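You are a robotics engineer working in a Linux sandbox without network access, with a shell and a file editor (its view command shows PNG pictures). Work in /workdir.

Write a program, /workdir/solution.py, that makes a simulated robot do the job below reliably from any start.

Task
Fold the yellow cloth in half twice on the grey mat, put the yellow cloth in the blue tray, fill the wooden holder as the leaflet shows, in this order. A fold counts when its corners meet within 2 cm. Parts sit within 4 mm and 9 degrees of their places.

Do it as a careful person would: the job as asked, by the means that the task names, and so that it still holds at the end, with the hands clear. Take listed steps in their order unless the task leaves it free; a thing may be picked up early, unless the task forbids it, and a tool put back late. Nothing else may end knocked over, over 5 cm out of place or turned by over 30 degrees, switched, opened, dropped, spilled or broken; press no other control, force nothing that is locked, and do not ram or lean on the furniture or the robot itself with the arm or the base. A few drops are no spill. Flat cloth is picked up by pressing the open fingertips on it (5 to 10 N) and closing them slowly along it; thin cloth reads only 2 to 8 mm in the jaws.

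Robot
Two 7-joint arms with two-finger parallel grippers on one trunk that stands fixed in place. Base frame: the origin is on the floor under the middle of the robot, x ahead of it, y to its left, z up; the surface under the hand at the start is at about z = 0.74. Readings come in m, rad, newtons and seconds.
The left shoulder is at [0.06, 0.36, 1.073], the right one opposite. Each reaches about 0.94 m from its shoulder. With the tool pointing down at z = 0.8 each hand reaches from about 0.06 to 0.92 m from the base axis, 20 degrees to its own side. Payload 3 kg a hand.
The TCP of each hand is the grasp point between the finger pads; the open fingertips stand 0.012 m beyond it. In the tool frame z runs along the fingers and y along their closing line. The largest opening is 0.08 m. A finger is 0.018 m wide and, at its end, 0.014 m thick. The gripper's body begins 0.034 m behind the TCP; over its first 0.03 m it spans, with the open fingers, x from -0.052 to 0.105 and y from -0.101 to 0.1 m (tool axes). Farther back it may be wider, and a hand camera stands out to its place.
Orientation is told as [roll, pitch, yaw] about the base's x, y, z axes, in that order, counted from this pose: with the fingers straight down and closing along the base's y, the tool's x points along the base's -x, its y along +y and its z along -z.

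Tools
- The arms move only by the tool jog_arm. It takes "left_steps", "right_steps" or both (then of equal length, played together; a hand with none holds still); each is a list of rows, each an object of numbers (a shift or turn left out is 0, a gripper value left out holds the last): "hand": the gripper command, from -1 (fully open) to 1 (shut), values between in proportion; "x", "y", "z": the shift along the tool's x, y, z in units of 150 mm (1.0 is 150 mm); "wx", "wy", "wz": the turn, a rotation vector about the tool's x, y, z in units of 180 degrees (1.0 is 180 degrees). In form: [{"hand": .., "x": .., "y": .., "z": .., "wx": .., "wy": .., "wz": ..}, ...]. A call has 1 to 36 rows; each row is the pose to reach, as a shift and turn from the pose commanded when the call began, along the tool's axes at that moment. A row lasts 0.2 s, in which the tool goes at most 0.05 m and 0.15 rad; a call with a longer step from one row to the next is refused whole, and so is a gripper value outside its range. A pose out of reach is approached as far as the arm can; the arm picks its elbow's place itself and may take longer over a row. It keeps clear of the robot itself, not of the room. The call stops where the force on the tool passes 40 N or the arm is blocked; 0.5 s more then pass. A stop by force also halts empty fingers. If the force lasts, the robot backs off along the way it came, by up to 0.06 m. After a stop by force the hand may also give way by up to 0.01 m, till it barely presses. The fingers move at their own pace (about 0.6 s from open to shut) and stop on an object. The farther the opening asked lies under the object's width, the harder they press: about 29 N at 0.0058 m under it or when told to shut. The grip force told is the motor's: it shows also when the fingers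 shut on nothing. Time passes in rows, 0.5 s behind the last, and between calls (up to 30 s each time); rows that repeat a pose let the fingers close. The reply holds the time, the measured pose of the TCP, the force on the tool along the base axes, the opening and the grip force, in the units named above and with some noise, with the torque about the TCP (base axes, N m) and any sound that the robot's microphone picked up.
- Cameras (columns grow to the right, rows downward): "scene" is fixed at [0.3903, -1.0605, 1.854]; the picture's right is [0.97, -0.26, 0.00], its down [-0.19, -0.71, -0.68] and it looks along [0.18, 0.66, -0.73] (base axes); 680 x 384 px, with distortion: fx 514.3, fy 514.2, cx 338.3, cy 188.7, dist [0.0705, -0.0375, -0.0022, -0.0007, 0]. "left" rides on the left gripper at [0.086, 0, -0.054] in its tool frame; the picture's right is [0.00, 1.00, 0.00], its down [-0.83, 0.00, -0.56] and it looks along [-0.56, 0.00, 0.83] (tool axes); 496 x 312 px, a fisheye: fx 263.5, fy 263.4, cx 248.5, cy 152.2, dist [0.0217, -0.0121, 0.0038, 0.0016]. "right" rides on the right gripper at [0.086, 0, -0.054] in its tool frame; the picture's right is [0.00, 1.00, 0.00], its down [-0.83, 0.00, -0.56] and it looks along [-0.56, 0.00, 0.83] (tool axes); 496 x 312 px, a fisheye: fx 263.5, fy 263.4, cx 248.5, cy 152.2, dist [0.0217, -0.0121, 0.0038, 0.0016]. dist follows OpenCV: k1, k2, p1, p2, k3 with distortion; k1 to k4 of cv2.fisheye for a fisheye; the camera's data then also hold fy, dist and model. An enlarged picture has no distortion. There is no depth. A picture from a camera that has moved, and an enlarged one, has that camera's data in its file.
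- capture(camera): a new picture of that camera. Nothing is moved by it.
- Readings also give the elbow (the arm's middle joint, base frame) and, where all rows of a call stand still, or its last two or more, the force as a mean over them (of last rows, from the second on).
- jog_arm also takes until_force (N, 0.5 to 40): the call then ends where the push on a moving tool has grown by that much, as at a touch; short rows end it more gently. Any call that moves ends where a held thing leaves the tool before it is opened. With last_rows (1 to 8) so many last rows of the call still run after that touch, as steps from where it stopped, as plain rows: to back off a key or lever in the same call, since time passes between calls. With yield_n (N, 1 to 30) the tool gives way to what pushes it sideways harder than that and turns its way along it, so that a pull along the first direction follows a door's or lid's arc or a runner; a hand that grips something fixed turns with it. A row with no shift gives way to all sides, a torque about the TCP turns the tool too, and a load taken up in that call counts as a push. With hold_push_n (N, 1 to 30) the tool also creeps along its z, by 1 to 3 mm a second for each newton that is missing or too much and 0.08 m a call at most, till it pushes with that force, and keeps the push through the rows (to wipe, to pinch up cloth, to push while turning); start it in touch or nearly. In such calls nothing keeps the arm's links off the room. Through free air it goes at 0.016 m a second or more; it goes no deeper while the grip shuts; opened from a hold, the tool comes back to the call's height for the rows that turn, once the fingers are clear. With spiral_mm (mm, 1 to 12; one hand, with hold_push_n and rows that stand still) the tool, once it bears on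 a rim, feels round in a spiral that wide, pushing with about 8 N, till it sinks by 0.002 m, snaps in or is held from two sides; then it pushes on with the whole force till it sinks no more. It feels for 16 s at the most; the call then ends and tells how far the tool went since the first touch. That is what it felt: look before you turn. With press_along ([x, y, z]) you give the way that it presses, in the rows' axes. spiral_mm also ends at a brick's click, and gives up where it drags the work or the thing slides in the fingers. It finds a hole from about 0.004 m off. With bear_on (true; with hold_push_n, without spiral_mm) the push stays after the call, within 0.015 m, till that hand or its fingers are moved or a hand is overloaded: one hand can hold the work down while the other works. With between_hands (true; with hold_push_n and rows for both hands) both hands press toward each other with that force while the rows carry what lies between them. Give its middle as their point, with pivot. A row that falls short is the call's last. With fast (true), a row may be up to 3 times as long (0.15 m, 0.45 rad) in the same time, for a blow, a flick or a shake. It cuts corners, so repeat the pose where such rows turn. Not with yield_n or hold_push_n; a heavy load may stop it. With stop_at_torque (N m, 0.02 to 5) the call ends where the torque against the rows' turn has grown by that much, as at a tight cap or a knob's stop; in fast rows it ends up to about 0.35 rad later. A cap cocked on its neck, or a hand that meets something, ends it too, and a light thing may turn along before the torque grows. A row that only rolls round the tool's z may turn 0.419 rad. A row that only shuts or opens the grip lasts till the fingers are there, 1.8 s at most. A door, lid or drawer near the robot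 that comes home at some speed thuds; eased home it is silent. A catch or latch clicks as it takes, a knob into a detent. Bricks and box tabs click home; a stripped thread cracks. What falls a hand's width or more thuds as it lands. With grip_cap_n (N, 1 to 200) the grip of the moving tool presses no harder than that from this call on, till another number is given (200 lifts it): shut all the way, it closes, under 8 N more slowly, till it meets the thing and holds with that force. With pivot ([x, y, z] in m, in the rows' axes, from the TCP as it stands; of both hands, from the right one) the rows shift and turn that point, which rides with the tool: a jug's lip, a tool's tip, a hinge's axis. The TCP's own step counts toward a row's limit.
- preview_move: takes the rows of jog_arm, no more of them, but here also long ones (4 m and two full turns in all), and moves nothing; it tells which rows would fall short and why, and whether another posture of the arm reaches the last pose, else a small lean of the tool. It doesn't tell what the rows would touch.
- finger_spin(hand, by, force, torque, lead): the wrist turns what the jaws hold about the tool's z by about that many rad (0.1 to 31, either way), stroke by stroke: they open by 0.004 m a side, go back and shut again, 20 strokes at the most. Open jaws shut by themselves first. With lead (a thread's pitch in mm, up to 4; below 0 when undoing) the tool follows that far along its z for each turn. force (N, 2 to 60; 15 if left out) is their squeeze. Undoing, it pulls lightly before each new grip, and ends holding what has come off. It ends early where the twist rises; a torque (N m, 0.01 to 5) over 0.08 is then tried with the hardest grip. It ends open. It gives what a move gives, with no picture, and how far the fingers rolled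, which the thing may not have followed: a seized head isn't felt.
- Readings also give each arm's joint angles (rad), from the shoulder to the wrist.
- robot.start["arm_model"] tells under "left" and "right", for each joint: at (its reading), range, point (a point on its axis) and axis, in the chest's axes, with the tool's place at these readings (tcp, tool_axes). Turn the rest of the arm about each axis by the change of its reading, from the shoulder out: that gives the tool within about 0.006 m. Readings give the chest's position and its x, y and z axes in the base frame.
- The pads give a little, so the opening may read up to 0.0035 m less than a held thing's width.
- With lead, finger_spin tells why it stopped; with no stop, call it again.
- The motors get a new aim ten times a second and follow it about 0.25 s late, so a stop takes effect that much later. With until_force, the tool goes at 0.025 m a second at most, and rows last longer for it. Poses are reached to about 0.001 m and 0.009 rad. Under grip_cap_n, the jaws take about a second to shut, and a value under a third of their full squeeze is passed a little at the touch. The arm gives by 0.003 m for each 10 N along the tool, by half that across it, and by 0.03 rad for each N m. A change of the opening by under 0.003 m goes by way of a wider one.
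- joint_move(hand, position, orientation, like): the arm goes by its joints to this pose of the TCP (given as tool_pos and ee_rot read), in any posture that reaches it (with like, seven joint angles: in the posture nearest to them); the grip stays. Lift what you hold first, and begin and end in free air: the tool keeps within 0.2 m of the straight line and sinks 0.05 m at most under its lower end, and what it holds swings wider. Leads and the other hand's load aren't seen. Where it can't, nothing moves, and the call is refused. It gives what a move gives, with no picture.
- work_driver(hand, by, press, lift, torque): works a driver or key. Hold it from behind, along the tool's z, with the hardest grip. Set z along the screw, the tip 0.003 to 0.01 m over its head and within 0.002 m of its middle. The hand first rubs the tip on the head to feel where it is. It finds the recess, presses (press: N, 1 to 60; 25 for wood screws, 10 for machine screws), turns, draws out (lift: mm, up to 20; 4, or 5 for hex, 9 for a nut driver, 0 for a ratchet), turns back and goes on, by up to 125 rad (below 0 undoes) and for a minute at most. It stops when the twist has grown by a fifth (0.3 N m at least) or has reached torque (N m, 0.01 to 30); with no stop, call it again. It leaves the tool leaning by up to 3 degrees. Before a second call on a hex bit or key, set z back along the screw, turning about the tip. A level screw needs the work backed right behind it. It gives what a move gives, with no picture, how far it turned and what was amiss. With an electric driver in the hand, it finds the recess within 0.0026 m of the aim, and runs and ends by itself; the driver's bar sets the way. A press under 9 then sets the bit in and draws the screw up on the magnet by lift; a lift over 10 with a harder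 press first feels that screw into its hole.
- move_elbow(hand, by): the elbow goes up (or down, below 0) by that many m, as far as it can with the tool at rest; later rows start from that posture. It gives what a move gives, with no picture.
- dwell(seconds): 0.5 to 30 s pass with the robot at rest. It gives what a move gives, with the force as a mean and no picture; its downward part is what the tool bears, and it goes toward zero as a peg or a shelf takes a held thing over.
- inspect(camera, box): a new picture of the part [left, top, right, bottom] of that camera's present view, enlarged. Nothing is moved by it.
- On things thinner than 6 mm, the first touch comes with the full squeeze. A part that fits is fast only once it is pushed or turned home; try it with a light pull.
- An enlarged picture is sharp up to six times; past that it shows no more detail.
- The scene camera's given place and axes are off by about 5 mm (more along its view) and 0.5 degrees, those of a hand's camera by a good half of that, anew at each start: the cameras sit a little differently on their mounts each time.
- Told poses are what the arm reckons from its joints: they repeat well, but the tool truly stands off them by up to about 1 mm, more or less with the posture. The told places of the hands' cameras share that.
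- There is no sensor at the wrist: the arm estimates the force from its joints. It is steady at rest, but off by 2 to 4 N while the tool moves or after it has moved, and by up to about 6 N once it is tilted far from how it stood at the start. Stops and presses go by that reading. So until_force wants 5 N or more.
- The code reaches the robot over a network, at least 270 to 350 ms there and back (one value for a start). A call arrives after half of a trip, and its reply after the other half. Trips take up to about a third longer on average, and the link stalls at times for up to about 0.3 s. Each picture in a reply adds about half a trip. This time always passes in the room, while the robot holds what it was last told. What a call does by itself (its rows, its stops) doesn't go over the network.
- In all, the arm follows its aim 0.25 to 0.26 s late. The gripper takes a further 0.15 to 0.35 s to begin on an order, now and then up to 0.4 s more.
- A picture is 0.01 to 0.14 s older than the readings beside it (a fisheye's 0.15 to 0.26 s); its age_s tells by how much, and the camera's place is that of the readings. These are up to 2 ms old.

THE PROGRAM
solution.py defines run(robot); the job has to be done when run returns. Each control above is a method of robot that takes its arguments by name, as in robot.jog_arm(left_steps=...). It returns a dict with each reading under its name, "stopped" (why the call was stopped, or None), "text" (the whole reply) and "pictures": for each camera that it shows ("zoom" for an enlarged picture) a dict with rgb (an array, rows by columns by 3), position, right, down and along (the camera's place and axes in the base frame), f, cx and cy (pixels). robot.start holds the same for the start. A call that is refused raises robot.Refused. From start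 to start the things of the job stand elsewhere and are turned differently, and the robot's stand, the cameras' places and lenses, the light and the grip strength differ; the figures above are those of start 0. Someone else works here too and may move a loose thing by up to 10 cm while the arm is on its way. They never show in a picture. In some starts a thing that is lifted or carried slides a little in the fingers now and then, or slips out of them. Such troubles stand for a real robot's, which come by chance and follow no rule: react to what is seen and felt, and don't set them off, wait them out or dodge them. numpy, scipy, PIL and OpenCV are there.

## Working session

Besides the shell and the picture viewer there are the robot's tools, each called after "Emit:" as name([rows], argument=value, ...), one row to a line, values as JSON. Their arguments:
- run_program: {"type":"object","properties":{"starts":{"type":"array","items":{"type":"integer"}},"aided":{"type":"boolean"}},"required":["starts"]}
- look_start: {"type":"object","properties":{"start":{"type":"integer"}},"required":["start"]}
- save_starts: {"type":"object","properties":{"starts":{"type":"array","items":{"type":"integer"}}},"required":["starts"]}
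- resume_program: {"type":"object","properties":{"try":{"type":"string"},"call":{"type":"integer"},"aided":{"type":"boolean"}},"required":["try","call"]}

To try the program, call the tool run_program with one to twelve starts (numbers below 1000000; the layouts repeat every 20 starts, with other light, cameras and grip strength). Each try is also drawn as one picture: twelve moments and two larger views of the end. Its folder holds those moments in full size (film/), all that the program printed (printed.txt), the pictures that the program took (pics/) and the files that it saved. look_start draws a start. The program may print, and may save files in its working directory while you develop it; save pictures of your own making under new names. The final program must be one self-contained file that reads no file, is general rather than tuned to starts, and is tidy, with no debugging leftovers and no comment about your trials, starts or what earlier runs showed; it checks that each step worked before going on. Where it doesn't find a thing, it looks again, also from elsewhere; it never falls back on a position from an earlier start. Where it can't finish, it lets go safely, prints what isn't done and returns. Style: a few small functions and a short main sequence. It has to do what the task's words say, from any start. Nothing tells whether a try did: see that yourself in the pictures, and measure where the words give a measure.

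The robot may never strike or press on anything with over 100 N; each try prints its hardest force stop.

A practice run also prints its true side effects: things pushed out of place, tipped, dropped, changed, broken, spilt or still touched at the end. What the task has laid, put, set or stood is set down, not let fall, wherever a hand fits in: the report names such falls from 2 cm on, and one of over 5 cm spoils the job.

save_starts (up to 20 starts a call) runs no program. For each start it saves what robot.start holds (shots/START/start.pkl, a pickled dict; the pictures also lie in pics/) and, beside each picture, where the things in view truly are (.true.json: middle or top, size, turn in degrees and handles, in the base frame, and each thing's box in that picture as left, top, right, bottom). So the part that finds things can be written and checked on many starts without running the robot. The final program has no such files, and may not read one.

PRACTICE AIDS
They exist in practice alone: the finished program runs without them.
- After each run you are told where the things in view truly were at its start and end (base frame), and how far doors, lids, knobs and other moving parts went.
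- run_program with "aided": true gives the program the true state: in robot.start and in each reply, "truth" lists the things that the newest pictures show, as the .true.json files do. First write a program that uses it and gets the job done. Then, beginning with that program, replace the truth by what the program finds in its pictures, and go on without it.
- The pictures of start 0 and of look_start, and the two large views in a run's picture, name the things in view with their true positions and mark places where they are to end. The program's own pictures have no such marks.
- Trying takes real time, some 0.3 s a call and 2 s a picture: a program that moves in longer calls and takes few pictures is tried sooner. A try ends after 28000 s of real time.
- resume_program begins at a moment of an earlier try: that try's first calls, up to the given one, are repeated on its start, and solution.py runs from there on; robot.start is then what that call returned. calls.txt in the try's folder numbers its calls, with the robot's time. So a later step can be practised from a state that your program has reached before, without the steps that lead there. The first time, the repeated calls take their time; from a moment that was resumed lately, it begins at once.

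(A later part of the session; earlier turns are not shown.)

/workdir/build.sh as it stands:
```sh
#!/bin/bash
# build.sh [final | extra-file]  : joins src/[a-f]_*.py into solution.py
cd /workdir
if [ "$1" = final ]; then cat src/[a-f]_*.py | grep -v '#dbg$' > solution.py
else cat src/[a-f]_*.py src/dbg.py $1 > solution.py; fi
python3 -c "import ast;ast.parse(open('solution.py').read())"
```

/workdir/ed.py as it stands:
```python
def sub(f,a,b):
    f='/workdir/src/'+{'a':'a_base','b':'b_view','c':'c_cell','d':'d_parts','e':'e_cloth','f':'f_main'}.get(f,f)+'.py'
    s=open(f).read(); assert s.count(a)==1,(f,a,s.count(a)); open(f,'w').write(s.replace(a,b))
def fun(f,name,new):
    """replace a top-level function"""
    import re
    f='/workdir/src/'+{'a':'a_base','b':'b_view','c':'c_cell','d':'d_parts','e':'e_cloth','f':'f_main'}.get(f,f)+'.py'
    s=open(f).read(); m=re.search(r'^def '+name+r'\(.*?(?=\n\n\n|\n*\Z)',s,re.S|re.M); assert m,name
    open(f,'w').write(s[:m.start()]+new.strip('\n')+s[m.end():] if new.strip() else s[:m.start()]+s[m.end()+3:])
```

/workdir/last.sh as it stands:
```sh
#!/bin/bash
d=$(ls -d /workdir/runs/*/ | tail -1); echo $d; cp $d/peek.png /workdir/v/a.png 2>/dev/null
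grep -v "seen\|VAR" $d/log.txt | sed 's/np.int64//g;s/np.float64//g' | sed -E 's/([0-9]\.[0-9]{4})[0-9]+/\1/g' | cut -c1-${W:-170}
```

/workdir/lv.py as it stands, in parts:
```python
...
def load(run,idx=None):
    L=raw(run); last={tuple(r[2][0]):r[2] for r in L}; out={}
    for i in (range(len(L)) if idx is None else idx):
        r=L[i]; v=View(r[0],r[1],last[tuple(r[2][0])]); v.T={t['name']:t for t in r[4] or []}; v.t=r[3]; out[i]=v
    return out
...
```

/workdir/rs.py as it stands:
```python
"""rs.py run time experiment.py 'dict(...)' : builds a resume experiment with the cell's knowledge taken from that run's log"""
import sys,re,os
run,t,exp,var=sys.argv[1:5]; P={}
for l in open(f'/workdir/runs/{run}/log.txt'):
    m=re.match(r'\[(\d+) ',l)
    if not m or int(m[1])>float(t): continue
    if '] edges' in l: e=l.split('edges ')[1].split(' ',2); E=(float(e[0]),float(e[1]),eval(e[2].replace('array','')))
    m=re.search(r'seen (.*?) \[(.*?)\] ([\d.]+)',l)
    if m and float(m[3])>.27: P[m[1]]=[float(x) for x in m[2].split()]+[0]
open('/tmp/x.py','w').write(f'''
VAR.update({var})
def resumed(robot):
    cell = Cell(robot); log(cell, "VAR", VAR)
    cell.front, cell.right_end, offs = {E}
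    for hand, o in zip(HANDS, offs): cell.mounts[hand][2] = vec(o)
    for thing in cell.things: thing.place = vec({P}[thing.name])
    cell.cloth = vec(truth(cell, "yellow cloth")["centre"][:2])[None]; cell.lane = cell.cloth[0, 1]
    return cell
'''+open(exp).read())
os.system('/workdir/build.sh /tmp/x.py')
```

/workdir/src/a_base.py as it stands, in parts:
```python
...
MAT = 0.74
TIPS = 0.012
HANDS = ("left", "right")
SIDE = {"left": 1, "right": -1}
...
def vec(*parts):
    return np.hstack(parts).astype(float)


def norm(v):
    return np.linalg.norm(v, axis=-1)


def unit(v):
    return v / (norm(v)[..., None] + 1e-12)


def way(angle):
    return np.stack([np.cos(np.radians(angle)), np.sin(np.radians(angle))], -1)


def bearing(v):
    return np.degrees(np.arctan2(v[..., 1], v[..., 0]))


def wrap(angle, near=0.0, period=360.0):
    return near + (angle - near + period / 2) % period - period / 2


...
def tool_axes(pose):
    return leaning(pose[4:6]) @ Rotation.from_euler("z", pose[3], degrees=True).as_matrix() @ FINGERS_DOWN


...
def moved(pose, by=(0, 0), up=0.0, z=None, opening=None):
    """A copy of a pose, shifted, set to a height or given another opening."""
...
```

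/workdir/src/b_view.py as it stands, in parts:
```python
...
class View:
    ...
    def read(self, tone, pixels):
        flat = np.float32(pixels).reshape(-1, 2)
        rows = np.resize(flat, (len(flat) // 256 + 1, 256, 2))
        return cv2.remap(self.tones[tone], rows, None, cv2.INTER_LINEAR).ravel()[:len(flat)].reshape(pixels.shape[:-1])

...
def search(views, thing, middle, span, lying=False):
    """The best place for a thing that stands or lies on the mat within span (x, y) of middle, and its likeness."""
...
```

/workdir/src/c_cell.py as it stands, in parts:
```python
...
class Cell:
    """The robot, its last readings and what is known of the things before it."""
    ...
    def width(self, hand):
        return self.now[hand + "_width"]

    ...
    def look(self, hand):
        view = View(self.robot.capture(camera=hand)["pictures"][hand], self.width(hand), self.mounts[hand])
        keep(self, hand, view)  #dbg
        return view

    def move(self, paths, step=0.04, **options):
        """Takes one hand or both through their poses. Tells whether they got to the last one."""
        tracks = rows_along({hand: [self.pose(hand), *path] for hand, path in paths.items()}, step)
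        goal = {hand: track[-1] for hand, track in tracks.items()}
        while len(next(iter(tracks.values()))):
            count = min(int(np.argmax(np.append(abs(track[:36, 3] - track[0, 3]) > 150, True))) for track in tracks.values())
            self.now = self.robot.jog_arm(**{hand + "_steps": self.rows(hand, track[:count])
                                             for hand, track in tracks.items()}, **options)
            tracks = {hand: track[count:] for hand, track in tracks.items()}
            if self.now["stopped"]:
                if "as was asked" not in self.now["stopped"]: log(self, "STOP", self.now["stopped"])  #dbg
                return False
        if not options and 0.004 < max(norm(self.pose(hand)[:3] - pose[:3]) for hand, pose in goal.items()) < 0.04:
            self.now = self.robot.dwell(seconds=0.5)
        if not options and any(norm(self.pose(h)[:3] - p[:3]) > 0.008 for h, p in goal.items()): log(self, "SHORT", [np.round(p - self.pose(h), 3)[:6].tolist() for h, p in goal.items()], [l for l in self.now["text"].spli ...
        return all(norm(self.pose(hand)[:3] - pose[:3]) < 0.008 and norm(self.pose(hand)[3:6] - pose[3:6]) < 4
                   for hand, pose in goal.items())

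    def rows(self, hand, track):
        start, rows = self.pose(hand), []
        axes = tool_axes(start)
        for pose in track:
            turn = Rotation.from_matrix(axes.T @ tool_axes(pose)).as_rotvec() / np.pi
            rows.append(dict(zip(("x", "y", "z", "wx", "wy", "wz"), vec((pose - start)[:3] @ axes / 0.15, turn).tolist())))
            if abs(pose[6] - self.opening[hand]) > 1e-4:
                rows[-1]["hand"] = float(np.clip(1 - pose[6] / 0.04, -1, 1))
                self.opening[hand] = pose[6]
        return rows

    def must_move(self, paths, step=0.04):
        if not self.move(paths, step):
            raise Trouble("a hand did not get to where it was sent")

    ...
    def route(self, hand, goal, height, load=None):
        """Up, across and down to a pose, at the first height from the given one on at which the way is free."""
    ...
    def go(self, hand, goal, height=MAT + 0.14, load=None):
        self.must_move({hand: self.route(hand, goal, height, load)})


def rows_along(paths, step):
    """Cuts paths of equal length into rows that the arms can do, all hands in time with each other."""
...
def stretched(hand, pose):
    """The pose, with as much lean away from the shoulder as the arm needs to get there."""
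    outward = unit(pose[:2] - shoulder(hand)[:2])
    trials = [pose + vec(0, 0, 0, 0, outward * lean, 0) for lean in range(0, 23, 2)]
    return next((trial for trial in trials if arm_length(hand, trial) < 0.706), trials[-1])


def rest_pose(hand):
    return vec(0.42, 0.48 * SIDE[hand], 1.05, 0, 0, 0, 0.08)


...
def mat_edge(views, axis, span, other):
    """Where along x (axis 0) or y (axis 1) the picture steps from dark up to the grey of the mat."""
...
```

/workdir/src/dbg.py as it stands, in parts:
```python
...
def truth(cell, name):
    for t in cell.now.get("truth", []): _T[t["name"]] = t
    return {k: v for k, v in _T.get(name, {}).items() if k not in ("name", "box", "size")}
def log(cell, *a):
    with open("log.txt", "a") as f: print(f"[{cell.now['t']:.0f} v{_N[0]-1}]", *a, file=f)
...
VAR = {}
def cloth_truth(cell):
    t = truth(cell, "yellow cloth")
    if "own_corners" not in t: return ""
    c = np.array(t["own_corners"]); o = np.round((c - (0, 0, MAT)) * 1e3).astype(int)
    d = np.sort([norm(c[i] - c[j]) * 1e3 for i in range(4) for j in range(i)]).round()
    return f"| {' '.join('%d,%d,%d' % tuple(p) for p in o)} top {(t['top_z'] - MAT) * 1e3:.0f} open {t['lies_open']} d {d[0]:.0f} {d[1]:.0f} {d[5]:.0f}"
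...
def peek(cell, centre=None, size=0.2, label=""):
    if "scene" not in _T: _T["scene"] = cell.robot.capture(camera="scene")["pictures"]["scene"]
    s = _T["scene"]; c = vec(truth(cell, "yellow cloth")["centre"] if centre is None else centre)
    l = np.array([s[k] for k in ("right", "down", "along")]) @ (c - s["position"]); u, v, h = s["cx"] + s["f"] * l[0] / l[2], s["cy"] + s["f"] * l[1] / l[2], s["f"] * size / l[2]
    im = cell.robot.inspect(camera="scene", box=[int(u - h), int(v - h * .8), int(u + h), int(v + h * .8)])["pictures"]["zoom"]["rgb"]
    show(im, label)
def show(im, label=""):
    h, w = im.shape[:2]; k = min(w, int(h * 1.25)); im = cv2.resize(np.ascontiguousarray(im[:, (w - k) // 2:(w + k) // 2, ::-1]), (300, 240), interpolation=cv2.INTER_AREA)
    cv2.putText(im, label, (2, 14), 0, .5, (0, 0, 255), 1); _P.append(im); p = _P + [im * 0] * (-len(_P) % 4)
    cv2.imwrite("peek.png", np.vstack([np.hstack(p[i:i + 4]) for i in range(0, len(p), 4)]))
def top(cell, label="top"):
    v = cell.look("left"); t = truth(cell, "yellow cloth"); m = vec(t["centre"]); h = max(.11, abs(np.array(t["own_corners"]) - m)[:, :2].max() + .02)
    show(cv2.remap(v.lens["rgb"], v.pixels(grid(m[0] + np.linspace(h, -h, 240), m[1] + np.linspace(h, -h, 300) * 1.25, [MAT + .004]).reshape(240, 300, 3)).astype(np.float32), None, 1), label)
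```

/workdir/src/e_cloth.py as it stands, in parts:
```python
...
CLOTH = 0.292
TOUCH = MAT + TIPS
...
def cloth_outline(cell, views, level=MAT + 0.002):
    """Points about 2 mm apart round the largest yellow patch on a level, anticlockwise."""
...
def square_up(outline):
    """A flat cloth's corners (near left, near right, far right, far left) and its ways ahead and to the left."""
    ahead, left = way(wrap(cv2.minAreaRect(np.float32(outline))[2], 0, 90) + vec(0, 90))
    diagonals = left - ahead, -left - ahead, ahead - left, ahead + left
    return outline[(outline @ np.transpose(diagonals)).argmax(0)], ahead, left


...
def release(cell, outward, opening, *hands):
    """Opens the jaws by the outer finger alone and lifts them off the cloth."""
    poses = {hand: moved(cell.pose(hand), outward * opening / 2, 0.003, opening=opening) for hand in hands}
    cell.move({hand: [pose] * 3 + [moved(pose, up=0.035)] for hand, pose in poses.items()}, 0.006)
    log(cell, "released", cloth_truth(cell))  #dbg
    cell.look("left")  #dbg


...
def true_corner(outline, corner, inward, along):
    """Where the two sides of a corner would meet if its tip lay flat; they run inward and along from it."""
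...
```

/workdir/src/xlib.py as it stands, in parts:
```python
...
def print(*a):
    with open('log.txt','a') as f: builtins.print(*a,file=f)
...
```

View /workdir/v/a.png

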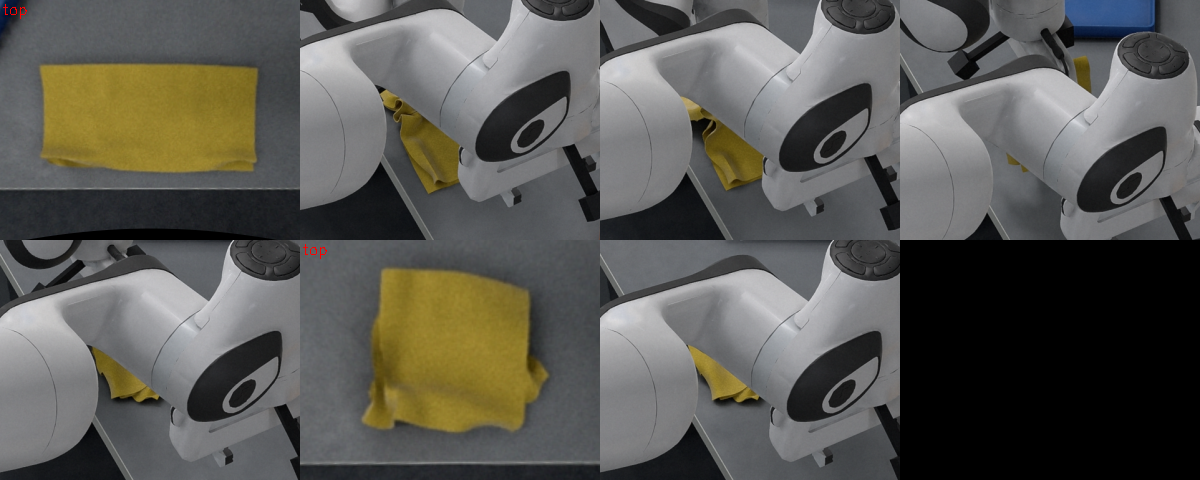

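```bash
cd /workdir; cat x3.py; for d in runs/020_*; do echo $d; cut -c1-220 $d/log.txt | head -14; done; python3 -c "
import pickle,glob
s=pickle.load(open(sorted(glob.glob('shots/*/start.pkl'))[0],'rb'))
m=s['arm_model']
for h in ('left','right'):
    print(h, {k:v for k,v in m[h].items()} if isinstance(m[h],dict) else m[h])
" | cut -c1-1500; grep -n "^6[2-8] " runs/023_start2087/calls.txt
```

```text
def run(robot):
    cell = Cell(robot)
    def pv(name, paths):
        tracks = rows_along({h: [cell.pose(h), *p] for h, p in paths.items()}, 0.2)
        tracks = {h: t[::-1][::2][::-1] for h, t in tracks.items()}
        try:
            r = robot.preview_move(**{h + "_steps": cell.rows(h, t) for h, t in tracks.items()})
            log(cell, name, len(next(iter(tracks.values()))), r["text"][:200].replace("\n", " "))
        except robot.Refused as e: log(cell, name, e)
    for front, lane in ((.377, .09), (.427, .025), (.527, .14), (.527, -.01), (.577, .1)):
        cell.front = front
        goals = {"left": vec(front + .12, lane, 1.02, 0, -15, 0, 0.08), "right": vec(front + 0.08, min(lane - 0.33, -0.2), 1.02, 90, 0, 0, 0.08)}
        cell.move({h: [stretched(h, g)] for h, g in goals.items()})
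        steps = (0.02, 0.2, 0.08), (-0.014, 0.04, 0.08), (-0.014, -0.024, 0.08), (BITE, -0.024, 0.08), (BITE, -.002, 0)
        st = lambda y, yaw, lean: [jaws_at((front - .03 + x, y, MAT + z), yaw, lean, o) for x, z, o in steps]
        for lean in (50, 42):
            pv(f"{front} {lane} two {lean}", {h: st(lane + .124 * SIDE[h], *abreast(h, lean)) for h in HANDS})
        pv(f"{front} {lane} stow", {"left": st(lane - .11, -90, (50, 0))})
        for h, flip in ((0, 90), (-20, 90), (-20, -90), (0, -90)):
            path = st(lane + .12, h + flip, way(h) * 50); left = way(106); start = vec(front - .01, lane + .12); heading = 32 - h
            for k in np.linspace(0, 1, 5)[1:]:
                across, up = way(180 * k)
                path.append(stretched("left", jaws_at(vec(start + left * .12 * (across - 1), MAT + .013 * k + .11 * up), h + flip + (heading - h - 180) * k, way(h + (heading - h) * k) * (50 - 28 * k ** 4))))
            pv(f"{front} {lane} page {h} {flip}", {"left": path})
runs/020_start2002
[6 v-1] 0.377 0.09 two 50 10 every row is in reach
[6 v-1] 0.377 0.09 two 42 10 every row is in reach
[6 v-1] 0.377 0.09 stow 10 every row is in reach
[6 v-1] 0.377 0.09 page 0 90 23 left hand would fall short: row 18, 19, 20, 21, 22, 23 (row 18: the arm would meet the robot's body; short by 0.008 m and 0.052 rad; another posture of the arm reaches the last pose)
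[6 v-1] 0.377 0.09 page -20 90 20 left hand would fall short: row 7, 8, 9, 10, 11, 12, 13, 14, 15 (row 7: joint 4, 6 at its end (1 is at the shoulder); short by 0.018 m and 0.175 rad; another posture of the arm reaches t
[6 v-1] 0.377 0.09 page -20 -90 23 left hand would fall short: row 11, 12, 13, 14, 20, 21, 22, 23 (row 11: the arm would meet the robot's body; short by 0.109 m and 0.0 rad; another posture of the arm reaches the last po
[6 v-1] 0.377 0.09 page 0 -90 23 every row is in reach
[10 v-1] 0.427 0.025 two 50 10 every row is in reach
[10 v-1] 0.427 0.025 two 42 10 every row is in reach
[10 v-1] 0.427 0.025 stow 10 every row is in reach
[10 v-1] 0.427 0.025 page 0 90 22 every row is in reach
[10 v-1] 0.427 0.025 page -20 90 19 left hand would fall short: row 8, 9, 10, 11, 12 (row 8: joint 4, 6, 7 at its end (1 is at the shoulder); short by 0.216 m and 0.017 rad; another posture of the arm reaches the last po
[10 v-1] 0.427 0.025 page -20 -90 22 left hand would fall short: row 11, 12, 13, 14, 15, 19, 20, 21, 22 (row 11: joint 4, 6 at its end (1 is at the shoulder); short by 0.226 m and 0.0 rad; another posture of the arm reac
[10 v-1] 0.427 0.025 page 0 -90 23 left hand would fall short: row 19, 20, 21 (row 19: joint 5, 6 at its end (1 is at the shoulder); short by 0.029 m and 0.227 rad; another posture of the arm reaches the last pose)
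left {'at': [-0.15324, -0.12287, 0.73793, 2.23891, 0.09687, 0.99606, 0.52691], 'range': [[-2.86234, 2.86234], [-1.72788, 1.72788], [-2.86234, 2.86234], [0.10472, 3.03687], [-2.86234, 2.86234], [-0.57596, 3.12414], [-3.64774, 2.07694]], 'point': [[0.06, 0.36, 0.0], [0.06, 0.36, 0.0], [0.0217, 0.3541, 0.3136], [0.0901, 0.3085, 0.3211], [0.4031, 0.1169, 0.1812], [0.4031, 0.1169, 0.1812], [0.4791, 0.0726, 0.0742]], 'axis': [[0.0, 0.0, -1.0], [-0.1526, 0.9883, 0.0], [0.1211, 0.0187, -0.9925], [0.5469, 0.8331, 0.0824], [-0.7252, 0.4223, 0.5438], [0.5039, 0.8638, 0.0012], [-0.0005, -0.0011, 1.0]], 'slides': [False, False, False, False, False, False, False], 'tcp': [0.4792, 0.0727, -0.0258], 'tool_axes': [[-1.0, 0.0013, -0.0005], [0.0013, 1.0, 0.0011], [0.0005, 0.0011, -1.0]]}
right {'at': [0.11135, -0.25761, 0.09547, 2.58955, 0.03351, 0.80948, 0.18099], 'range': [[-2.86234, 2.86234], [-1.72788, 1.72788], [-2.86234, 2.86234], [0.10472, 3.03687], [-2.86234, 2.86234], [-0.57596, 3.12414], [-3.64774, 2.07694]], 'point': [[0.06, -0.36, 0.0], [0.06, -0.36, 0.0], [-0.02, -0.3689, 0.3056], [0.058, -0.3523, 0.3265], [0.3868, -0.2895, 0.121], [0.3868, -0.2895, 0.121], [0.4733, -0.2737, 0.014]], 'axis': [[0.0, 0.0, 1.0], [-0.1111, 0.9938, 0.0], [-0.2532, -0.0283, 0.967], [-0.2022, 0.9791, -0.0243], [0.7117, 0.1298, -0.6904], [-0.1796, 0.9837, -0.0001], [-0.0007, -0.0002, -1.0]], 'slides': [False, False, False, False, False, False, False], 'tcp': [0.4733, -0.2738, -0.086], 'tool_axes': [[-1.0, 0.0005, 0.0007], [0.0005, 1.0, -0.0002], [-0.0007, -0.0002, -1.0]]}
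62:62 126.8 s capture
63:63 127.4 s capture
64:64 128.7 s jog_arm
65:65 129.1 s capture
66:66 129.6 s capture
67:67 134.4 s jog_arm
68:68 134.8 s capture
```

```bash
cd /workdir && cat > x5.py <<'E'

def jaws(point, yaw, lean, opening):
    """The pose in which the tip of the lower finger's pad is at a point."""
    pose = vec(point, yaw, lean, opening)
    axes = tool_axes(pose)
    pose[:3] += axes @ (0, np.sign(axes[2, 1]) * opening / 2, -TIPS)
    return pose

def scoop(cell, y, yaw, depth):
    lean = VAR["lean"] * way(wrap(yaw + 90, 0, 180))
    def path(*steps):
        return {"left": [jaws((cell.front + x, y, MAT + z), yaw, lean, opening) for x, z, opening in steps]}
    cell.go("left", path((-0.025, 0.04, 0.07))["left"][0])
    cell.must_move(path((-0.025, -0.022, 0.07)), 0.02)
    cell.move(path((-0.003, -0.022, 0.07), (-0.003, -0.022, 0.07)), 0.005); side(cell)
    cell.move(path((-0.003, 0.002, 0.05), (depth, 0.003 + 0.6 * depth, 0.04)), 0.003); side(cell); log(cell, "scooped", cloth_truth(cell))
    cell.move(path(*[(depth, 0.003 + 0.6 * depth, 0)] * 3), 0.002); side(cell)
    log(cell, "CLAMP", cell.width("left"), cell.now["left_ft_force"], cloth_truth(cell))

def side(cell):
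    show(cell.look("left").lens["rgb"])

def overhead(cell):
    x, y = truth(cell, "yellow cloth")["centre"][:2]
    cell.go("left", stretched("left", vec(x, y, 1.0, 0, -15, 0, 0.08)), 1.0)
    top(cell); log(cell, "LOOK", cloth_truth(cell))
    try: cell.cloth = cloth_outline(cell, [cell.look("left")])
    except Trouble: pass

def finish_fold1(cell):
    cell.opening = {h: 0 for h in HANDS}
    span = CLOTH - .044
    views = [cell.look(hand) for hand in HANDS]
    cell.cloth = cloth_outline(cell, views)
    hem = np.array([cell.cloth[np.argmax(cell.cloth @ (-1, SIDE[hand]))] for hand in HANDS])
    left = unit(hem[0] - hem[1]); ahead = way(bearing(left) - 90)
    hem = np.array([true_corner(cell.cloth, corner, ahead, -left * SIDE[hand]) for hand, corner in zip(HANDS, hem)])
    log(cell, "hem", hem.ravel(), cell.front, [mat_edge([v], 0, (cell.front - .02, cell.front + .02), (hem[1, 1], hem[0, 1])) for v in views], cloth_truth(cell))
    edges = {hand: hem.mean(0) + unit(hem[0] - hem[1]) * SIDE[hand] * span / 2 for hand in HANDS}
    def both(*steps, step=.015, **options):
        cell.move({hand: [vec(edge + (a, b), TOUCH + h, -90 * SIDE[hand], 0, -2 * SIDE[hand], 0) for a, b, h in steps] for hand, edge in edges.items()}, step, **options)
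    both((.16, 0, .12), (.12, 0, .1), (.07, 0, .06), (.04, 0, .024), (.035, 0, .005))
    both((.018, .012, .005), step=.005)
    both((.018, .012, -.006), step=.002, until_force=5); log(cell, "ear", [cell.pose(h)[2] for h in HANDS]); side(cell)
    both((.018, .012, .012), (.045, 0, .012), (.045, 0, .008), step=.006); side(cell); log(cell, "eared", cloth_truth(cell))
    both((.045, 0, -.006), step=.002, until_force=5)
    pull = {hand: vec(cell.front - VAR["over"] - edges[hand][0], 0) for hand in HANDS}
    cell.move({hand: [cell.pose(hand)] * 3 + [moved(cell.pose(hand), pull[hand])] * 2 for hand in HANDS}, .004, hold_push_n=4)
    edges = {hand: edges[hand] + pull[hand] for hand in HANDS}
    both((.045, 0, .012), (.016, 0, .009), step=.006); side(cell); log(cell, "pulled", cloth_truth(cell))
    release(cell, vec(-1, 0), .04, *HANDS)
    cell.move({"right": cell.route("right", rest_pose("right"), 1.0)})

def run(robot):
    cell = resumed(robot)
    finish_fold1(cell)
    overhead(cell)
    corners, ahead, left = square_up(cell.cloth)
    near = [true_corner(cell.cloth, corners[k], ahead, left * (2 * k - 1)) for k in (0, 1)]
    log(cell, "near", near)
    p = jaws((cell.front - .02, near[0][1] + .06, MAT - .008), 90, (30, 0), .07)
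    cell.go("left", p); cell.move({"left": [moved(p, (.04, 0))]}, .002, until_force=5)
    log(cell, "side at", cell.pose("left")[0] - p[0] - .02, cell.now["left_ft_force"]); cell.move({"left": [p]})
    y0, y1 = near[0][1] - VAR["inset"], near[1][1] + VAR["inset"]
    scoop(cell, y0, 80, VAR["depth"])
    path = []
    for k in np.linspace(0, 1, 9)[1:]:
        c, s = way(180 * k)
        path.append(jaws((cell.front + VAR["depth"] + VAR["in"] * s, (y0 + y1) / 2 + (y0 - y1) / 2 * c, MAT + .008 + .008 * k + VAR["h"] * s), 80 - 160 * k, (VAR["lean"] + VAR["pitch"] * s) * way(-10 + 20 * k), 0))
    cell.move({"left": path[:4]}, .015); peek(cell); log(cell, "mid", cloth_truth(cell))
    cell.move({"left": path[4:]}, .015); side(cell); peek(cell); log(cell, "laid", cloth_truth(cell))
    release(cell, vec(-1, 0), .04, "left")
    overhead(cell)
E
python3 rs.py 023_start2087 130 x5.py '{"lean":30,"over":.011,"inset":.014,"depth":.005,"in":.02,"h":.1,"pitch":15}'
```

```text
(no output)
```

Emit:
resume_program(try="023_start2087", call=66, aided=true)

```text
start 2087: the program crashed; ended at 175 s after 23 calls; force stops 0; side effects: none; picture: runs/025_start2087/film.png
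truly, at the start (base frame, m): yellow cloth middle [0.714, 0.106, 0.758], its own corners [[0.72, 0.129, 0.743], [0.766, 0.077, 0.741], [0.625, 0.044, 0.741], [0.611, 0.206, 0.742]], 29% lying open; grey mat top [0.88, 0.045, 0.74], turned -90.0 degrees; cloth tray top [0.828, 0.415, 0.744], turned -122.0 degrees; finger cot jar middle [0.589, -0.444, 0.769], turned 74.0 degrees; cleaner bottle middle [0.813, -0.14, 0.79], turned 68.0 degrees; oil bottle middle [0.731, -0.443, 0.787], turned 56.0 degrees; dusting brush middle [0.674, -0.264, 0.787], turned -123.0 degrees; deburring stone middle [0.719, -0.153, 0.777], turned -35.0 degrees; blue tray middle [0.828, 0.415, 0.754], turned -122.0 degrees; wooden holder middle [0.805, -0.285, 0.754], turned -90.0 degrees
truly, at the end (base frame, m): yellow cloth middle [0.578, 0.143, 0.741], its own corners [[0.517, 0.287, 0.722], [0.522, -0.001, 0.719], [0.521, -0.005, 0.731], [0.516, 0.282, 0.735]], 47% lying open; grey mat top [0.88, 0.045, 0.74], turned -90.0 degrees; cloth tray top [0.835, 0.419, 0.744], turned -119.0 degrees; finger cot jar middle [0.589, -0.444, 0.769], turned 74.0 degrees; cleaner bottle middle [0.813, -0.14, 0.79], turned 68.0 degrees; oil bottle middle [0.731, -0.443, 0.787], turned 56.0 degrees; dusting brush middle [0.674, -0.264, 0.787], turned -123.0 degrees; deburring stone middle [0.719, -0.153, 0.777], turned -35.0 degrees; blue tray middle [0.835, 0.419, 0.754], turned -119.0 degrees
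Traceback (most recent call last):
  File "solution.py", line 1307, in run
    cell.go("left", p); cell.move({"left": [moved(p, (.04, 0))]}, .002, until_force=5)
    ~~~~~~~^^^^^^^^^^^
  File "solution.py", line 393, in go
    self.must_move({hand: self.route(hand, goal, height, load)})
    ~~~~~~~~~~~~~~^^^^^^^^^^^^^^^^^^^^^^^^^^^^^^^^^^^^^^^^^^^^^^
  File "solution.py", line 375, in must_move
    raise Trouble("a hand did not get to where it was sent")
<run_path>.Trouble: a hand did not get to where it was sent
```

```bash
cd /workdir && ./last.sh
```

```text
/workdir/runs/025_start2087/
[131 v1] hem [ 0.5588  0.2868  0.5565 -0.0059] 0.5260 [(0.5300), (0.5300)] | 714,286,175 716,-2,176 558,-7,1 566,277,9 top 191 open 0.55 d 223 236 375
[141 v1] ear [(0.7555), (0.7551)]
[144 v3] eared | 601,287,7 602,-2,9 557,-6,1 555,284,7 top 27 open 0.5 d 46 46 296
[153 v4] pulled | 529,287,6 531,-2,10 522,-5,-9 515,281,2 top 25 open 0.46 d 16 21 292
[157 v4] released | 517,287,-18 522,-1,-21 521,-5,-9 516,282,-5 top 15 open 0.47 d 13 14 292
[167 v6] LOOK | 517,287,-18 522,-1,-21 521,-5,-9 516,282,-5 top 15 open 0.47 d 13 14 292
[167 v7] near [array([0.5121, 0.2897]), array([ 0.5173, -0.0059])]
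[175 v7] SHORT [[-0.0, 0.0, -0.022, 0.042, 0.092, 0.262]] [] {'left': array([ 0.5303,  0.3497,  0.7599, 90.    , 30.    ,  0.    ,  0.07  ])}
```

View /workdir/v/a.png

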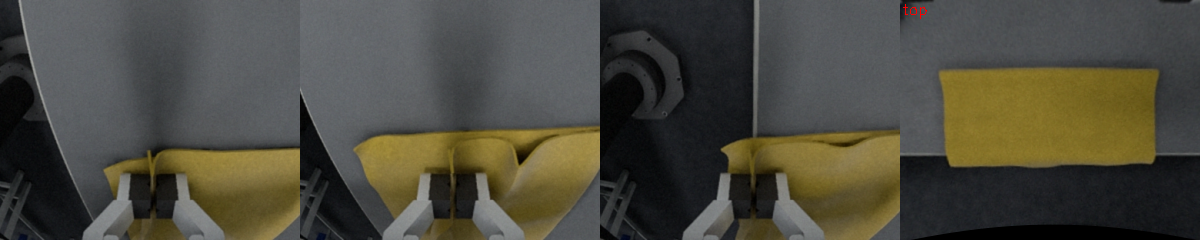

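```bash
cd /workdir && python3 - <<'E'
from ed import *
sub('c','''            self.now = self.robot.dwell(seconds=0.5)
        if not options and any''','''            log(self, "LAG", [l for l in self.now["text"].split("\\n") if "row" in l or "short" in l])  #dbg
            self.now = self.robot.dwell(seconds=0.5)
        if not options and any''')
E
cat > x3.py <<'E'

import re
def jaws(point, yaw, lean, opening):
    pose = vec(point, yaw, lean, opening)
    axes = tool_axes(pose)
    pose[:3] += axes @ (0, np.sign(axes[2, 1]) * opening / 2, -TIPS)
    return pose
def run(robot):
    cell = Cell(robot)
    def pv(paths):
        tracks = rows_along({h: [cell.pose(h), *p] for h, p in paths.items()}, 0.2)
        tracks = {h: t[::-1][::2][::-1] for h, t in tracks.items()}
        try:
            r = robot.preview_move(**{h + "_steps": cell.rows(h, t) for h, t in tracks.items()})["text"]
            if "every row" in r: return "ok"
            m = re.search(r"row ([\d, ]+)\(row \d+: (.*?)[;(].*?short by ([\d.]+) m and ([\d.]+)", r); rows = m[1].replace(" ", "").split(",")
            return f"{rows[0]}-{rows[-1]}/{len(next(iter(tracks.values())))} {m[2].replace('the arm would meet', '').replace('at its end', '')} {m[3]} {m[4]}"
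        except robot.Refused as e: return str(e)[:40]
    for front, lane in ((.377, .09), (.377, 0), (.427, .025), (.477, .14), (.527, .14), (.527, -.01), (.577, .1)):
        cell.front = front
        for hand, opts in (("left", ((80, -80), (-100, -250))), ("right", ((80, -70), (250, 100)))):
            other = "right" if hand == "left" else "left"
            cell.move({hand: [stretched(hand, vec(front + .1, lane, 1.02, 0, -15, 0, 0.08))], other: [rest_pose(other)]})
            out = []
            for a, b in opts:
                for L, pitch in ((30, 15), (22, 0)):
                    lean = L * way(wrap(a + 90, 0, 180))
                    path = [jaws((front + x, lane + .13, MAT + z), a, lean, o) for x, z, o in ((-.025, .22, .07), (-.025, .04, .07), (-.025, -.022, .07), (-.003, -.022, .07), (.005, .006, 0))]
                    for k in np.linspace(0, 1, 5)[1:]:
                        c, s = way(180 * k)
                        path.append(jaws((front + .005 + .02 * s, lane + .13 * c, MAT + .01 + .1 * s), a + (b - a) * k, (L + pitch * s) * way(wrap(a + 90, 0, 180) * (1 - k) + wrap(b + 90, 0, 180) * k), 0))
                    out.append(pv({hand: path}))
            log(cell, front, lane, hand, " | ".join(out))
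E
./build.sh x3.py
```

```text
(no output)
```

Emit:
run_program(starts=[2002], aided=true)

```text
start 2002: the program ran to its end; ended at 81 s after 74 calls; force stops 0; side effects: none; picture: runs/026_start2002/film.png
truly, at the start (base frame, m): yellow cloth middle [0.775, 0.117, 0.758], its own corners [[0.789, 0.141, 0.745], [0.832, 0.084, 0.741], [0.676, 0.083, 0.741], [0.699, 0.249, 0.742]], 34% lying open; grey mat top [0.93, 0.095, 0.74], turned -90.0 degrees; cloth tray top [0.784, 0.411, 0.744], turned -67.0 degrees; finger cot jar middle [0.678, -0.414, 0.769], turned 155.0 degrees; cleaner bottle middle [0.667, -0.159, 0.79], turned 149.0 degrees; oil bottle middle [0.81, -0.374, 0.787], turned -108.0 degrees; dusting brush middle [0.653, -0.237, 0.787], turned -105.0 degrees; deburring stone middle [0.745, -0.16, 0.777], turned -38.0 degrees
truly, at the end (base frame, m): yellow cloth middle [0.775, 0.117, 0.758], its own corners [[0.789, 0.141, 0.745], [0.832, 0.084, 0.741], [0.676, 0.083, 0.741], [0.699, 0.249, 0.742]], 34% lying open; grey mat top [0.93, 0.095, 0.74], turned -90.0 degrees; cloth tray top [0.784, 0.411, 0.744], turned -67.0 degrees; finger cot jar middle [0.678, -0.414, 0.769], turned 155.0 degrees; cleaner bottle middle [0.667, -0.159, 0.79], turned 149.0 degrees; oil bottle middle [0.81, -0.374, 0.787], turned -108.0 degrees; dusting brush middle [0.653, -0.237, 0.787], turned -105.0 degrees; deburring stone middle [0.745, -0.16, 0.777], turned -38.0 degrees; blue tray middle [0.784, 0.411, 0.754], turned -67.0 degrees
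```

```bash
cd /workdir && W=260 ./last.sh
```

```text
/workdir/runs/026_start2002/
[4 v-1] 0.377 0.09 left ok | ok | ok | 17-22/22 joint 7   0.003 0.628
[9 v-1] 0.377 0.09 right ok | ok | 14-27/33 joint 7   0.002 1.309 | 14-27/33 joint 7   0.001 1.309
[15 v-1] 0.377 0 left ok | ok | 19-22/22 joint 5, 6   0.024 0.192 | 17-22/22 joint 7   0.004 0.82
[21 v-1] 0.377 0 right 18-21/21 joint 6   0.011 0.07 | ok | 14-33/33 joint 7   0.002 1.134 | 14-27/33 joint 7   0.001 1.134
[27 v-1] 0.427 0.025 left ok | ok | 19-22/22 joint 5, 6   0.006 0.035 | 17-22/22 joint 7   0.004 0.733
[32 v-1] 0.427 0.025 right 19-21/21 joint 6   0.005 0.035 | ok | 14-27/33 joint 7   0.002 1.152 | 14-27/33 joint 7   0.002 1.152
[38 v-1] 0.477 0.14 left ok | ok | 17-22/22 joint 1, 6   0.006 1.03 | 17-21/22 joint 7   0.002 0.454
[43 v-1] 0.477 0.14 right ok | ok | 14-27/33 joint 7   0.001 1.361 | 14-27/33 joint 7   0.002 1.396
[49 v-1] 0.527 0.14 left ok | ok | 17-22/22 joint 1, 6   0.007 0.925 | 17-21/22 joint 7   0.002 0.454
[55 v-1] LAG []
[57 v-1] 0.527 0.14 right ok | ok | 14-27/33 the arm is stretched 0.007 4.625 | 13-26/32 joint 7   0.002 1.396
[62 v-1] 0.527 -0.01 left ok | ok | 18-22/22 joint 5, 6   0.009 0.052 | 17-22/22 joint 7   0.004 0.768
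[68 v-1] 0.527 -0.01 right ok | ok | 14-27/33 joint 7   0.001 1.047 | 14-27/33 joint 7   0.001 1.065
[73 v-1] 0.577 0.1 left ok | ok | 21-22/22 joint 5, 6   0.02 0.192 | 17-21/22 joint 7   0.003 0.524
[80 v-1] 0.577 0.1 right ok | ok | 14-27/33 joint 7   0.001 1.257 | 13-26/32 joint 7   0.002 1.309
```

```bash
cd /workdir && python3 - <<'E'
s=open('x5.py').read()
s=s.replace('(.016, 0, .009)','(.027, 0, .009)').replace('MAT - .008), 90, (30, 0), .07)','MAT - .008), -90, (30, 0), .07)')
s=s.replace('cell.go("left", p); cell.move','cell.move({"left": cell.route("left", p, .9)}); cell.move')
s=s.replace('cell.go("left", path((-0.025, 0.04, 0.07))["left"][0])','cell.move({"left": cell.route("left", path((-0.025, 0.04, 0.07))["left"][0], .85)}); log(cell, "joints", cell.now["left_joint angles"])').replace('cell.must_move(path','cell.move(path')
open('x5.py','w').write(s)
E
python3 rs.py 023_start2087 130 x5.py '{"lean":30,"over":.011,"inset":.014,"depth":.005,"in":.02,"h":.1,"pitch":15}'
```

```text
(no output)
```

Emit:
resume_program(try="023_start2087", call=66, aided=true)

```text
start 2087: the program crashed; ended at 185 s after 26 calls; force stops 0; side effects: none; picture: runs/027_start2087/film.png
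truly, at the start (base frame, m): yellow cloth middle [0.714, 0.106, 0.758], its own corners [[0.72, 0.129, 0.743], [0.766, 0.077, 0.741], [0.625, 0.044, 0.741], [0.611, 0.206, 0.742]], 29% lying open; grey mat top [0.88, 0.045, 0.74], turned -90.0 degrees; cloth tray top [0.828, 0.415, 0.744], turned -122.0 degrees; finger cot jar middle [0.589, -0.444, 0.769], turned 74.0 degrees; cleaner bottle middle [0.813, -0.14, 0.79], turned 68.0 degrees; oil bottle middle [0.731, -0.443, 0.787], turned 56.0 degrees; dusting brush middle [0.674, -0.264, 0.787], turned -123.0 degrees; deburring stone middle [0.719, -0.153, 0.777], turned -35.0 degrees; blue tray middle [0.828, 0.415, 0.754], turned -122.0 degrees; wooden holder middle [0.805, -0.285, 0.754], turned -90.0 degrees
truly, at the end (base frame, m): yellow cloth middle [0.583, 0.143, 0.742], its own corners [[0.517, 0.288, 0.734], [0.525, 0.0, 0.745], [0.521, -0.005, 0.729], [0.516, 0.282, 0.733]], 47% lying open; grey mat top [0.88, 0.045, 0.74], turned -90.0 degrees; cloth tray top [0.835, 0.419, 0.744], turned -119.0 degrees; finger cot jar middle [0.589, -0.444, 0.769], turned 74.0 degrees; cleaner bottle middle [0.813, -0.14, 0.79], turned 68.0 degrees; oil bottle middle [0.731, -0.443, 0.787], turned 56.0 degrees; dusting brush middle [0.674, -0.264, 0.787], turned -123.0 degrees; deburring stone middle [0.719, -0.153, 0.777], turned -35.0 degrees; blue tray middle [0.835, 0.419, 0.754], turned -119.0 degrees
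Traceback (most recent call last):
  File "solution.py", line 1311, in run
    scoop(cell, y0, 80, VAR["depth"])
    ~~~~~^^^^^^^^^^^^^^^^^^^^^^^^^^^^
  File "solution.py", line 1259, in scoop
    cell.move({"left": cell.route("left", path((-0.025, 0.04, 0.07))["left"][0], .85)}); log(cell, "joints", cell.now["left_joint angles"])
    ~~~~~~~~~^^^^^^^^^^^^^^^^^^^^^^^^^^^^^^^^^^^^^^^^^^^^^^^^^^^^^^^^^^^^^^^^^^^^^^^^^^
  File "solution.py", line 350, in move
    self.now = self.robot.jog_arm(**{hand + "_steps": self.rows(hand, track[:count])
               ~~~~~~~~~~~~~~~~~~^^^^^^^^^^^^^^^^^^^^^^^^^^^^^^^^^^^^^^^^^^^^^^^^^^^
Refused: row 1 steps farther than a row can; nothing moved
```

```bash
cd /workdir && ./last.sh
```

```text
/workdir/runs/027_start2087/
[131 v1] hem [ 0.5588  0.2868  0.5565 -0.0059] 0.5260 [(0.5300), (0.5300)] | 714,286,175 716,-2,176 558,-7,1 566,277,9 top 191 open 0.55 d 223 236 375
[141 v1] ear [(0.7551), (0.7551)]
[144 v3] eared | 601,287,7 602,-2,8 556,-5,1 555,285,7 top 24 open 0.5 d 46 47 296
[153 v4] pulled | 539,287,6 542,-2,9 523,-5,-12 514,282,1 top 22 open 0.49 d 26 28 293
[157 v4] released | 517,288,-6 525,0,5 521,-5,-11 516,282,-7 top 18 open 0.47 d 6 17 293
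[167 v6] LOOK | 517,288,-6 525,0,5 521,-5,-11 516,282,-7 top 18 open 0.47 d 6 17 293
[167 v7] near [array([0.5166, 0.2896]), array([ 0.5218, -0.0062])]
[178 v7] side at 0.0035 [-1.0, 1.6, -1.2]
```

View /workdir/v/a.png

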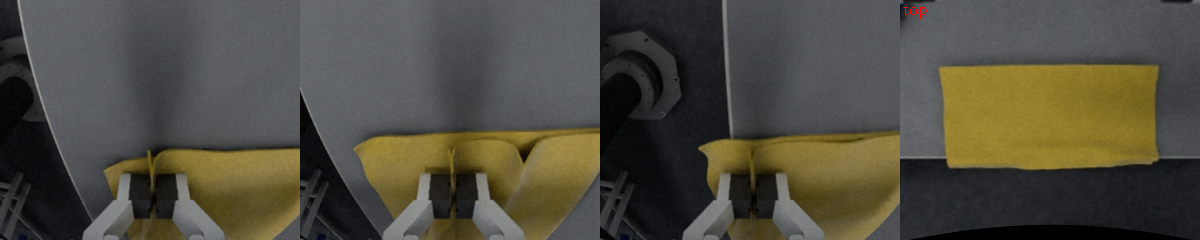

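```bash
cd /workdir; python3 - <<'E'
from ed import *
import re
s=open('src/c_cell.py').read()
a=s.index('    def move(self'); b=s.index('    def rows(self')
s=s[:a]+'''    def move(self, paths, step=0.04, **options):
        """Takes one hand or both through their poses. Tells whether they got to the last one."""
        tracks = rows_along({hand: [self.pose(hand), *path] for hand, path in paths.items()}, step)
        while len(next(iter(tracks.values()))):
            count = min(int(np.argmax(np.append(abs(track[:36, 3] - track[0, 3]) > 150, True))) for track in tracks.values())
            goal = {hand: track[count - 1] for hand, track in tracks.items()}
            self.now = self.robot.jog_arm(**{hand + "_steps": self.rows(hand, track[:count])
                                             for hand, track in tracks.items()}, **options)
            tracks = {hand: track[count:] for hand, track in tracks.items()}
            if self.now["stopped"]:
                if "as was asked" not in self.now["stopped"]: log(self, "STOP", self.now["stopped"])  #dbg
                return False
            if not options and not self.is_at(goal, 0.004):
                log(self, "LAG", [np.round(p - self.pose(h), 3)[:6].tolist() for h, p in goal.items()], [l for l in self.now["text"].split("\\n") if "row" in l or "short" in l], goal, [self.now[h + "_joint angles"] for h in goal])  #dbg
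                self.now = self.robot.dwell(seconds=0.5)
                if not self.is_at(goal, 0.012):
                    log(self, "SHORT", [np.round(p - self.pose(h), 3)[:6].tolist() for h, p in goal.items()])  #dbg
                    return False
        return True

    def is_at(self, goal, slack):
        return all(norm((self.pose(hand) - pose)[:6] * vec(1, 1, 1, [0.002] * 3)) < slack for hand, pose in goal.items())

'''+s[b:]
open('src/c_cell.py','w').write(s)
s=open('x5.py').read()
a=s.index('    p = jaws((cell.front - .02'); b=s.index('    y0, y1 =')
s=s[:a]+s[b:]
s=s.replace('    edges = {hand: hem.mean','    cell.front += .004\n    edges = {hand: hem.mean')
open('x5.py','w').write(s)
E
python3 rs.py 023_start2087 130 x5.py '{"lean":30,"over":.012,"inset":.014,"depth":.005,"in":.02,"h":.1,"pitch":15}'
```

```text
(no output)
```

Emit:
resume_program(try="023_start2087", call=66, aided=true)

```text
start 2087: the program ran to its end; ended at 208 s after 44 calls; force stops 0; side effects: none; picture: runs/028_start2087/film.png
truly, at the start (base frame, m): yellow cloth middle [0.714, 0.106, 0.758], its own corners [[0.72, 0.129, 0.743], [0.766, 0.077, 0.741], [0.625, 0.044, 0.741], [0.611, 0.206, 0.742]], 29% lying open; grey mat top [0.88, 0.045, 0.74], turned -90.0 degrees; cloth tray top [0.828, 0.415, 0.744], turned -122.0 degrees; finger cot jar middle [0.589, -0.444, 0.769], turned 74.0 degrees; cleaner bottle middle [0.813, -0.14, 0.79], turned 68.0 degrees; oil bottle middle [0.731, -0.443, 0.787], turned 56.0 degrees; dusting brush middle [0.674, -0.264, 0.787], turned -123.0 degrees; deburring stone middle [0.719, -0.153, 0.777], turned -35.0 degrees; blue tray middle [0.828, 0.415, 0.754], turned -122.0 degrees; wooden holder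 middle [0.805, -0.285, 0.754], turned -90.0 degrees
truly, at the end (base frame, m): yellow cloth middle [0.586, 0.142, 0.743], its own corners [[0.513, 0.285, 0.741], [0.519, -0.002, 0.741], [0.52, -0.006, 0.735], [0.518, 0.281, 0.742]], 49% lying open; grey mat top [0.88, 0.045, 0.74], turned -90.0 degrees; cloth tray top [0.835, 0.419, 0.744], turned -119.0 degrees; finger cot jar middle [0.589, -0.444, 0.769], turned 74.0 degrees; cleaner bottle middle [0.813, -0.14, 0.79], turned 68.0 degrees; oil bottle middle [0.731, -0.443, 0.787], turned 56.0 degrees; dusting brush middle [0.674, -0.264, 0.787], turned -123.0 degrees; deburring stone middle [0.719, -0.153, 0.777], turned -35.0 degrees
```

```bash
cd /workdir && W=330 ./last.sh
```

```text
/workdir/runs/028_start2087/
[131 v1] hem [ 0.5588  0.2868  0.5565 -0.0059] 0.5260 [(0.5300), (0.5300)] | 714,286,175 716,-2,176 558,-7,1 566,277,9 top 191 open 0.55 d 223 236 375
[141 v1] ear [(0.7556), (0.7552)]
[144 v3] eared | 601,288,7 602,-3,8 558,-7,1 556,284,6 top 22 open 0.49 d 45 45 298
[152 v4] pulled | 543,288,6 545,-2,9 522,-6,-5 519,282,3 top 22 open 0.49 d 25 27 295
[156 v4] released | 522,288,6 528,0,5 520,-6,-4 519,282,3 top 18 open 0.49 d 7 13 294
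[168 v6] LOOK | 522,288,6 528,0,5 520,-6,-4 519,282,3 top 18 open 0.49 d 7 13 294
[168 v7] near [array([0.518, 0.29 ]), array([ 0.518, -0.007])]
[174 v7] joints [0.358, 0.438, -0.197, 2.69, -0.15, -0.508, 1.752]
[175 v7] LAG [[-0.0, -0.0, -0.028, 0.134, -0.052, -0.163]] ['left hand out of reach, approached as far as the arm can: row 3 (row 3: joint 6 at its end (1 is at the shoulder); short by 0.013 m and 0.0 rad)'] {'left': array([ 0.5289,  0.2718,  0.7459, 80.    , 29.5442, -5.2094,  0.07  ])} [[0.258, 0.56, -0.075, 2.639, -0.04, -0.5
[176 v7] SHORT [[-0.0, -0.0, -0.028, 0.134, -0.052, -0.163]]
[182 v9] scooped | 532,287,22 528,0,5 520,-6,-4 533,283,19 top 29 open 0.48 d 5 13 294
[184 v9] LAG [[-0.014, 0.002, -0.008, 0.015, -0.021, 0.012]] ['left hand out of reach, approached as far as the arm can: row 3 (row 3: joint 6 at its end (1 is at the shoulder); short by 0.003 m and 0.0 rad)'] {'left': array([ 0.5291,  0.277 ,  0.7564, 80.    , 29.5442, -5.2094,  0.    ])} [[0.225, 0.6, -0.059, 2.59, -0.051, -0.
[186 v9] SHORT [[-0.014, 0.002, -0.008, 0.015, -0.021, 0.012]]
[186 v10] CLAMP 0.0278 [1.5, 1.8, -1.2] | 534,286,24 528,0,5 520,-6,-4 536,283,21 top 32 open 0.48 d 5 13 294
[187 v10] LAG [[0.004, -0.133, 0.093, -78.216, 15.112, 5.131]] ['left hand out of reach, approached as far as the arm can: row 1 (row 1: joint 6 at its end (1 is at the shoulder); short by 0.008 m and 0.087 rad)'] {'left': array([ 0.5465,  0.1415,  0.8605,  0.    , 45.    ,  0.    ,  0.    ])} [[0.202, 0.592, -0.028, 2.597, -0.0
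[189 v10] SHORT [[0.004, -0.133, 0.093, -78.216, 15.112, 5.131]]
[189 v10] mid | 534,285,27 528,0,5 520,-6,-4 535,282,24 top 34 open 0.48 d 4 13 293
[196 v11] laid | 513,285,1 528,-1,5 520,-6,-4 518,281,2 top 18 open 0.49 d 6 13 291
[201 v11] released | 513,285,1 519,-2,1 520,-6,-5 518,281,2 top 15 open 0.49 d 6 7 291
[206 v13] LOOK | 513,285,1 519,-2,1 520,-6,-5 518,281,2 top 15 open 0.49 d 6 7 291
```

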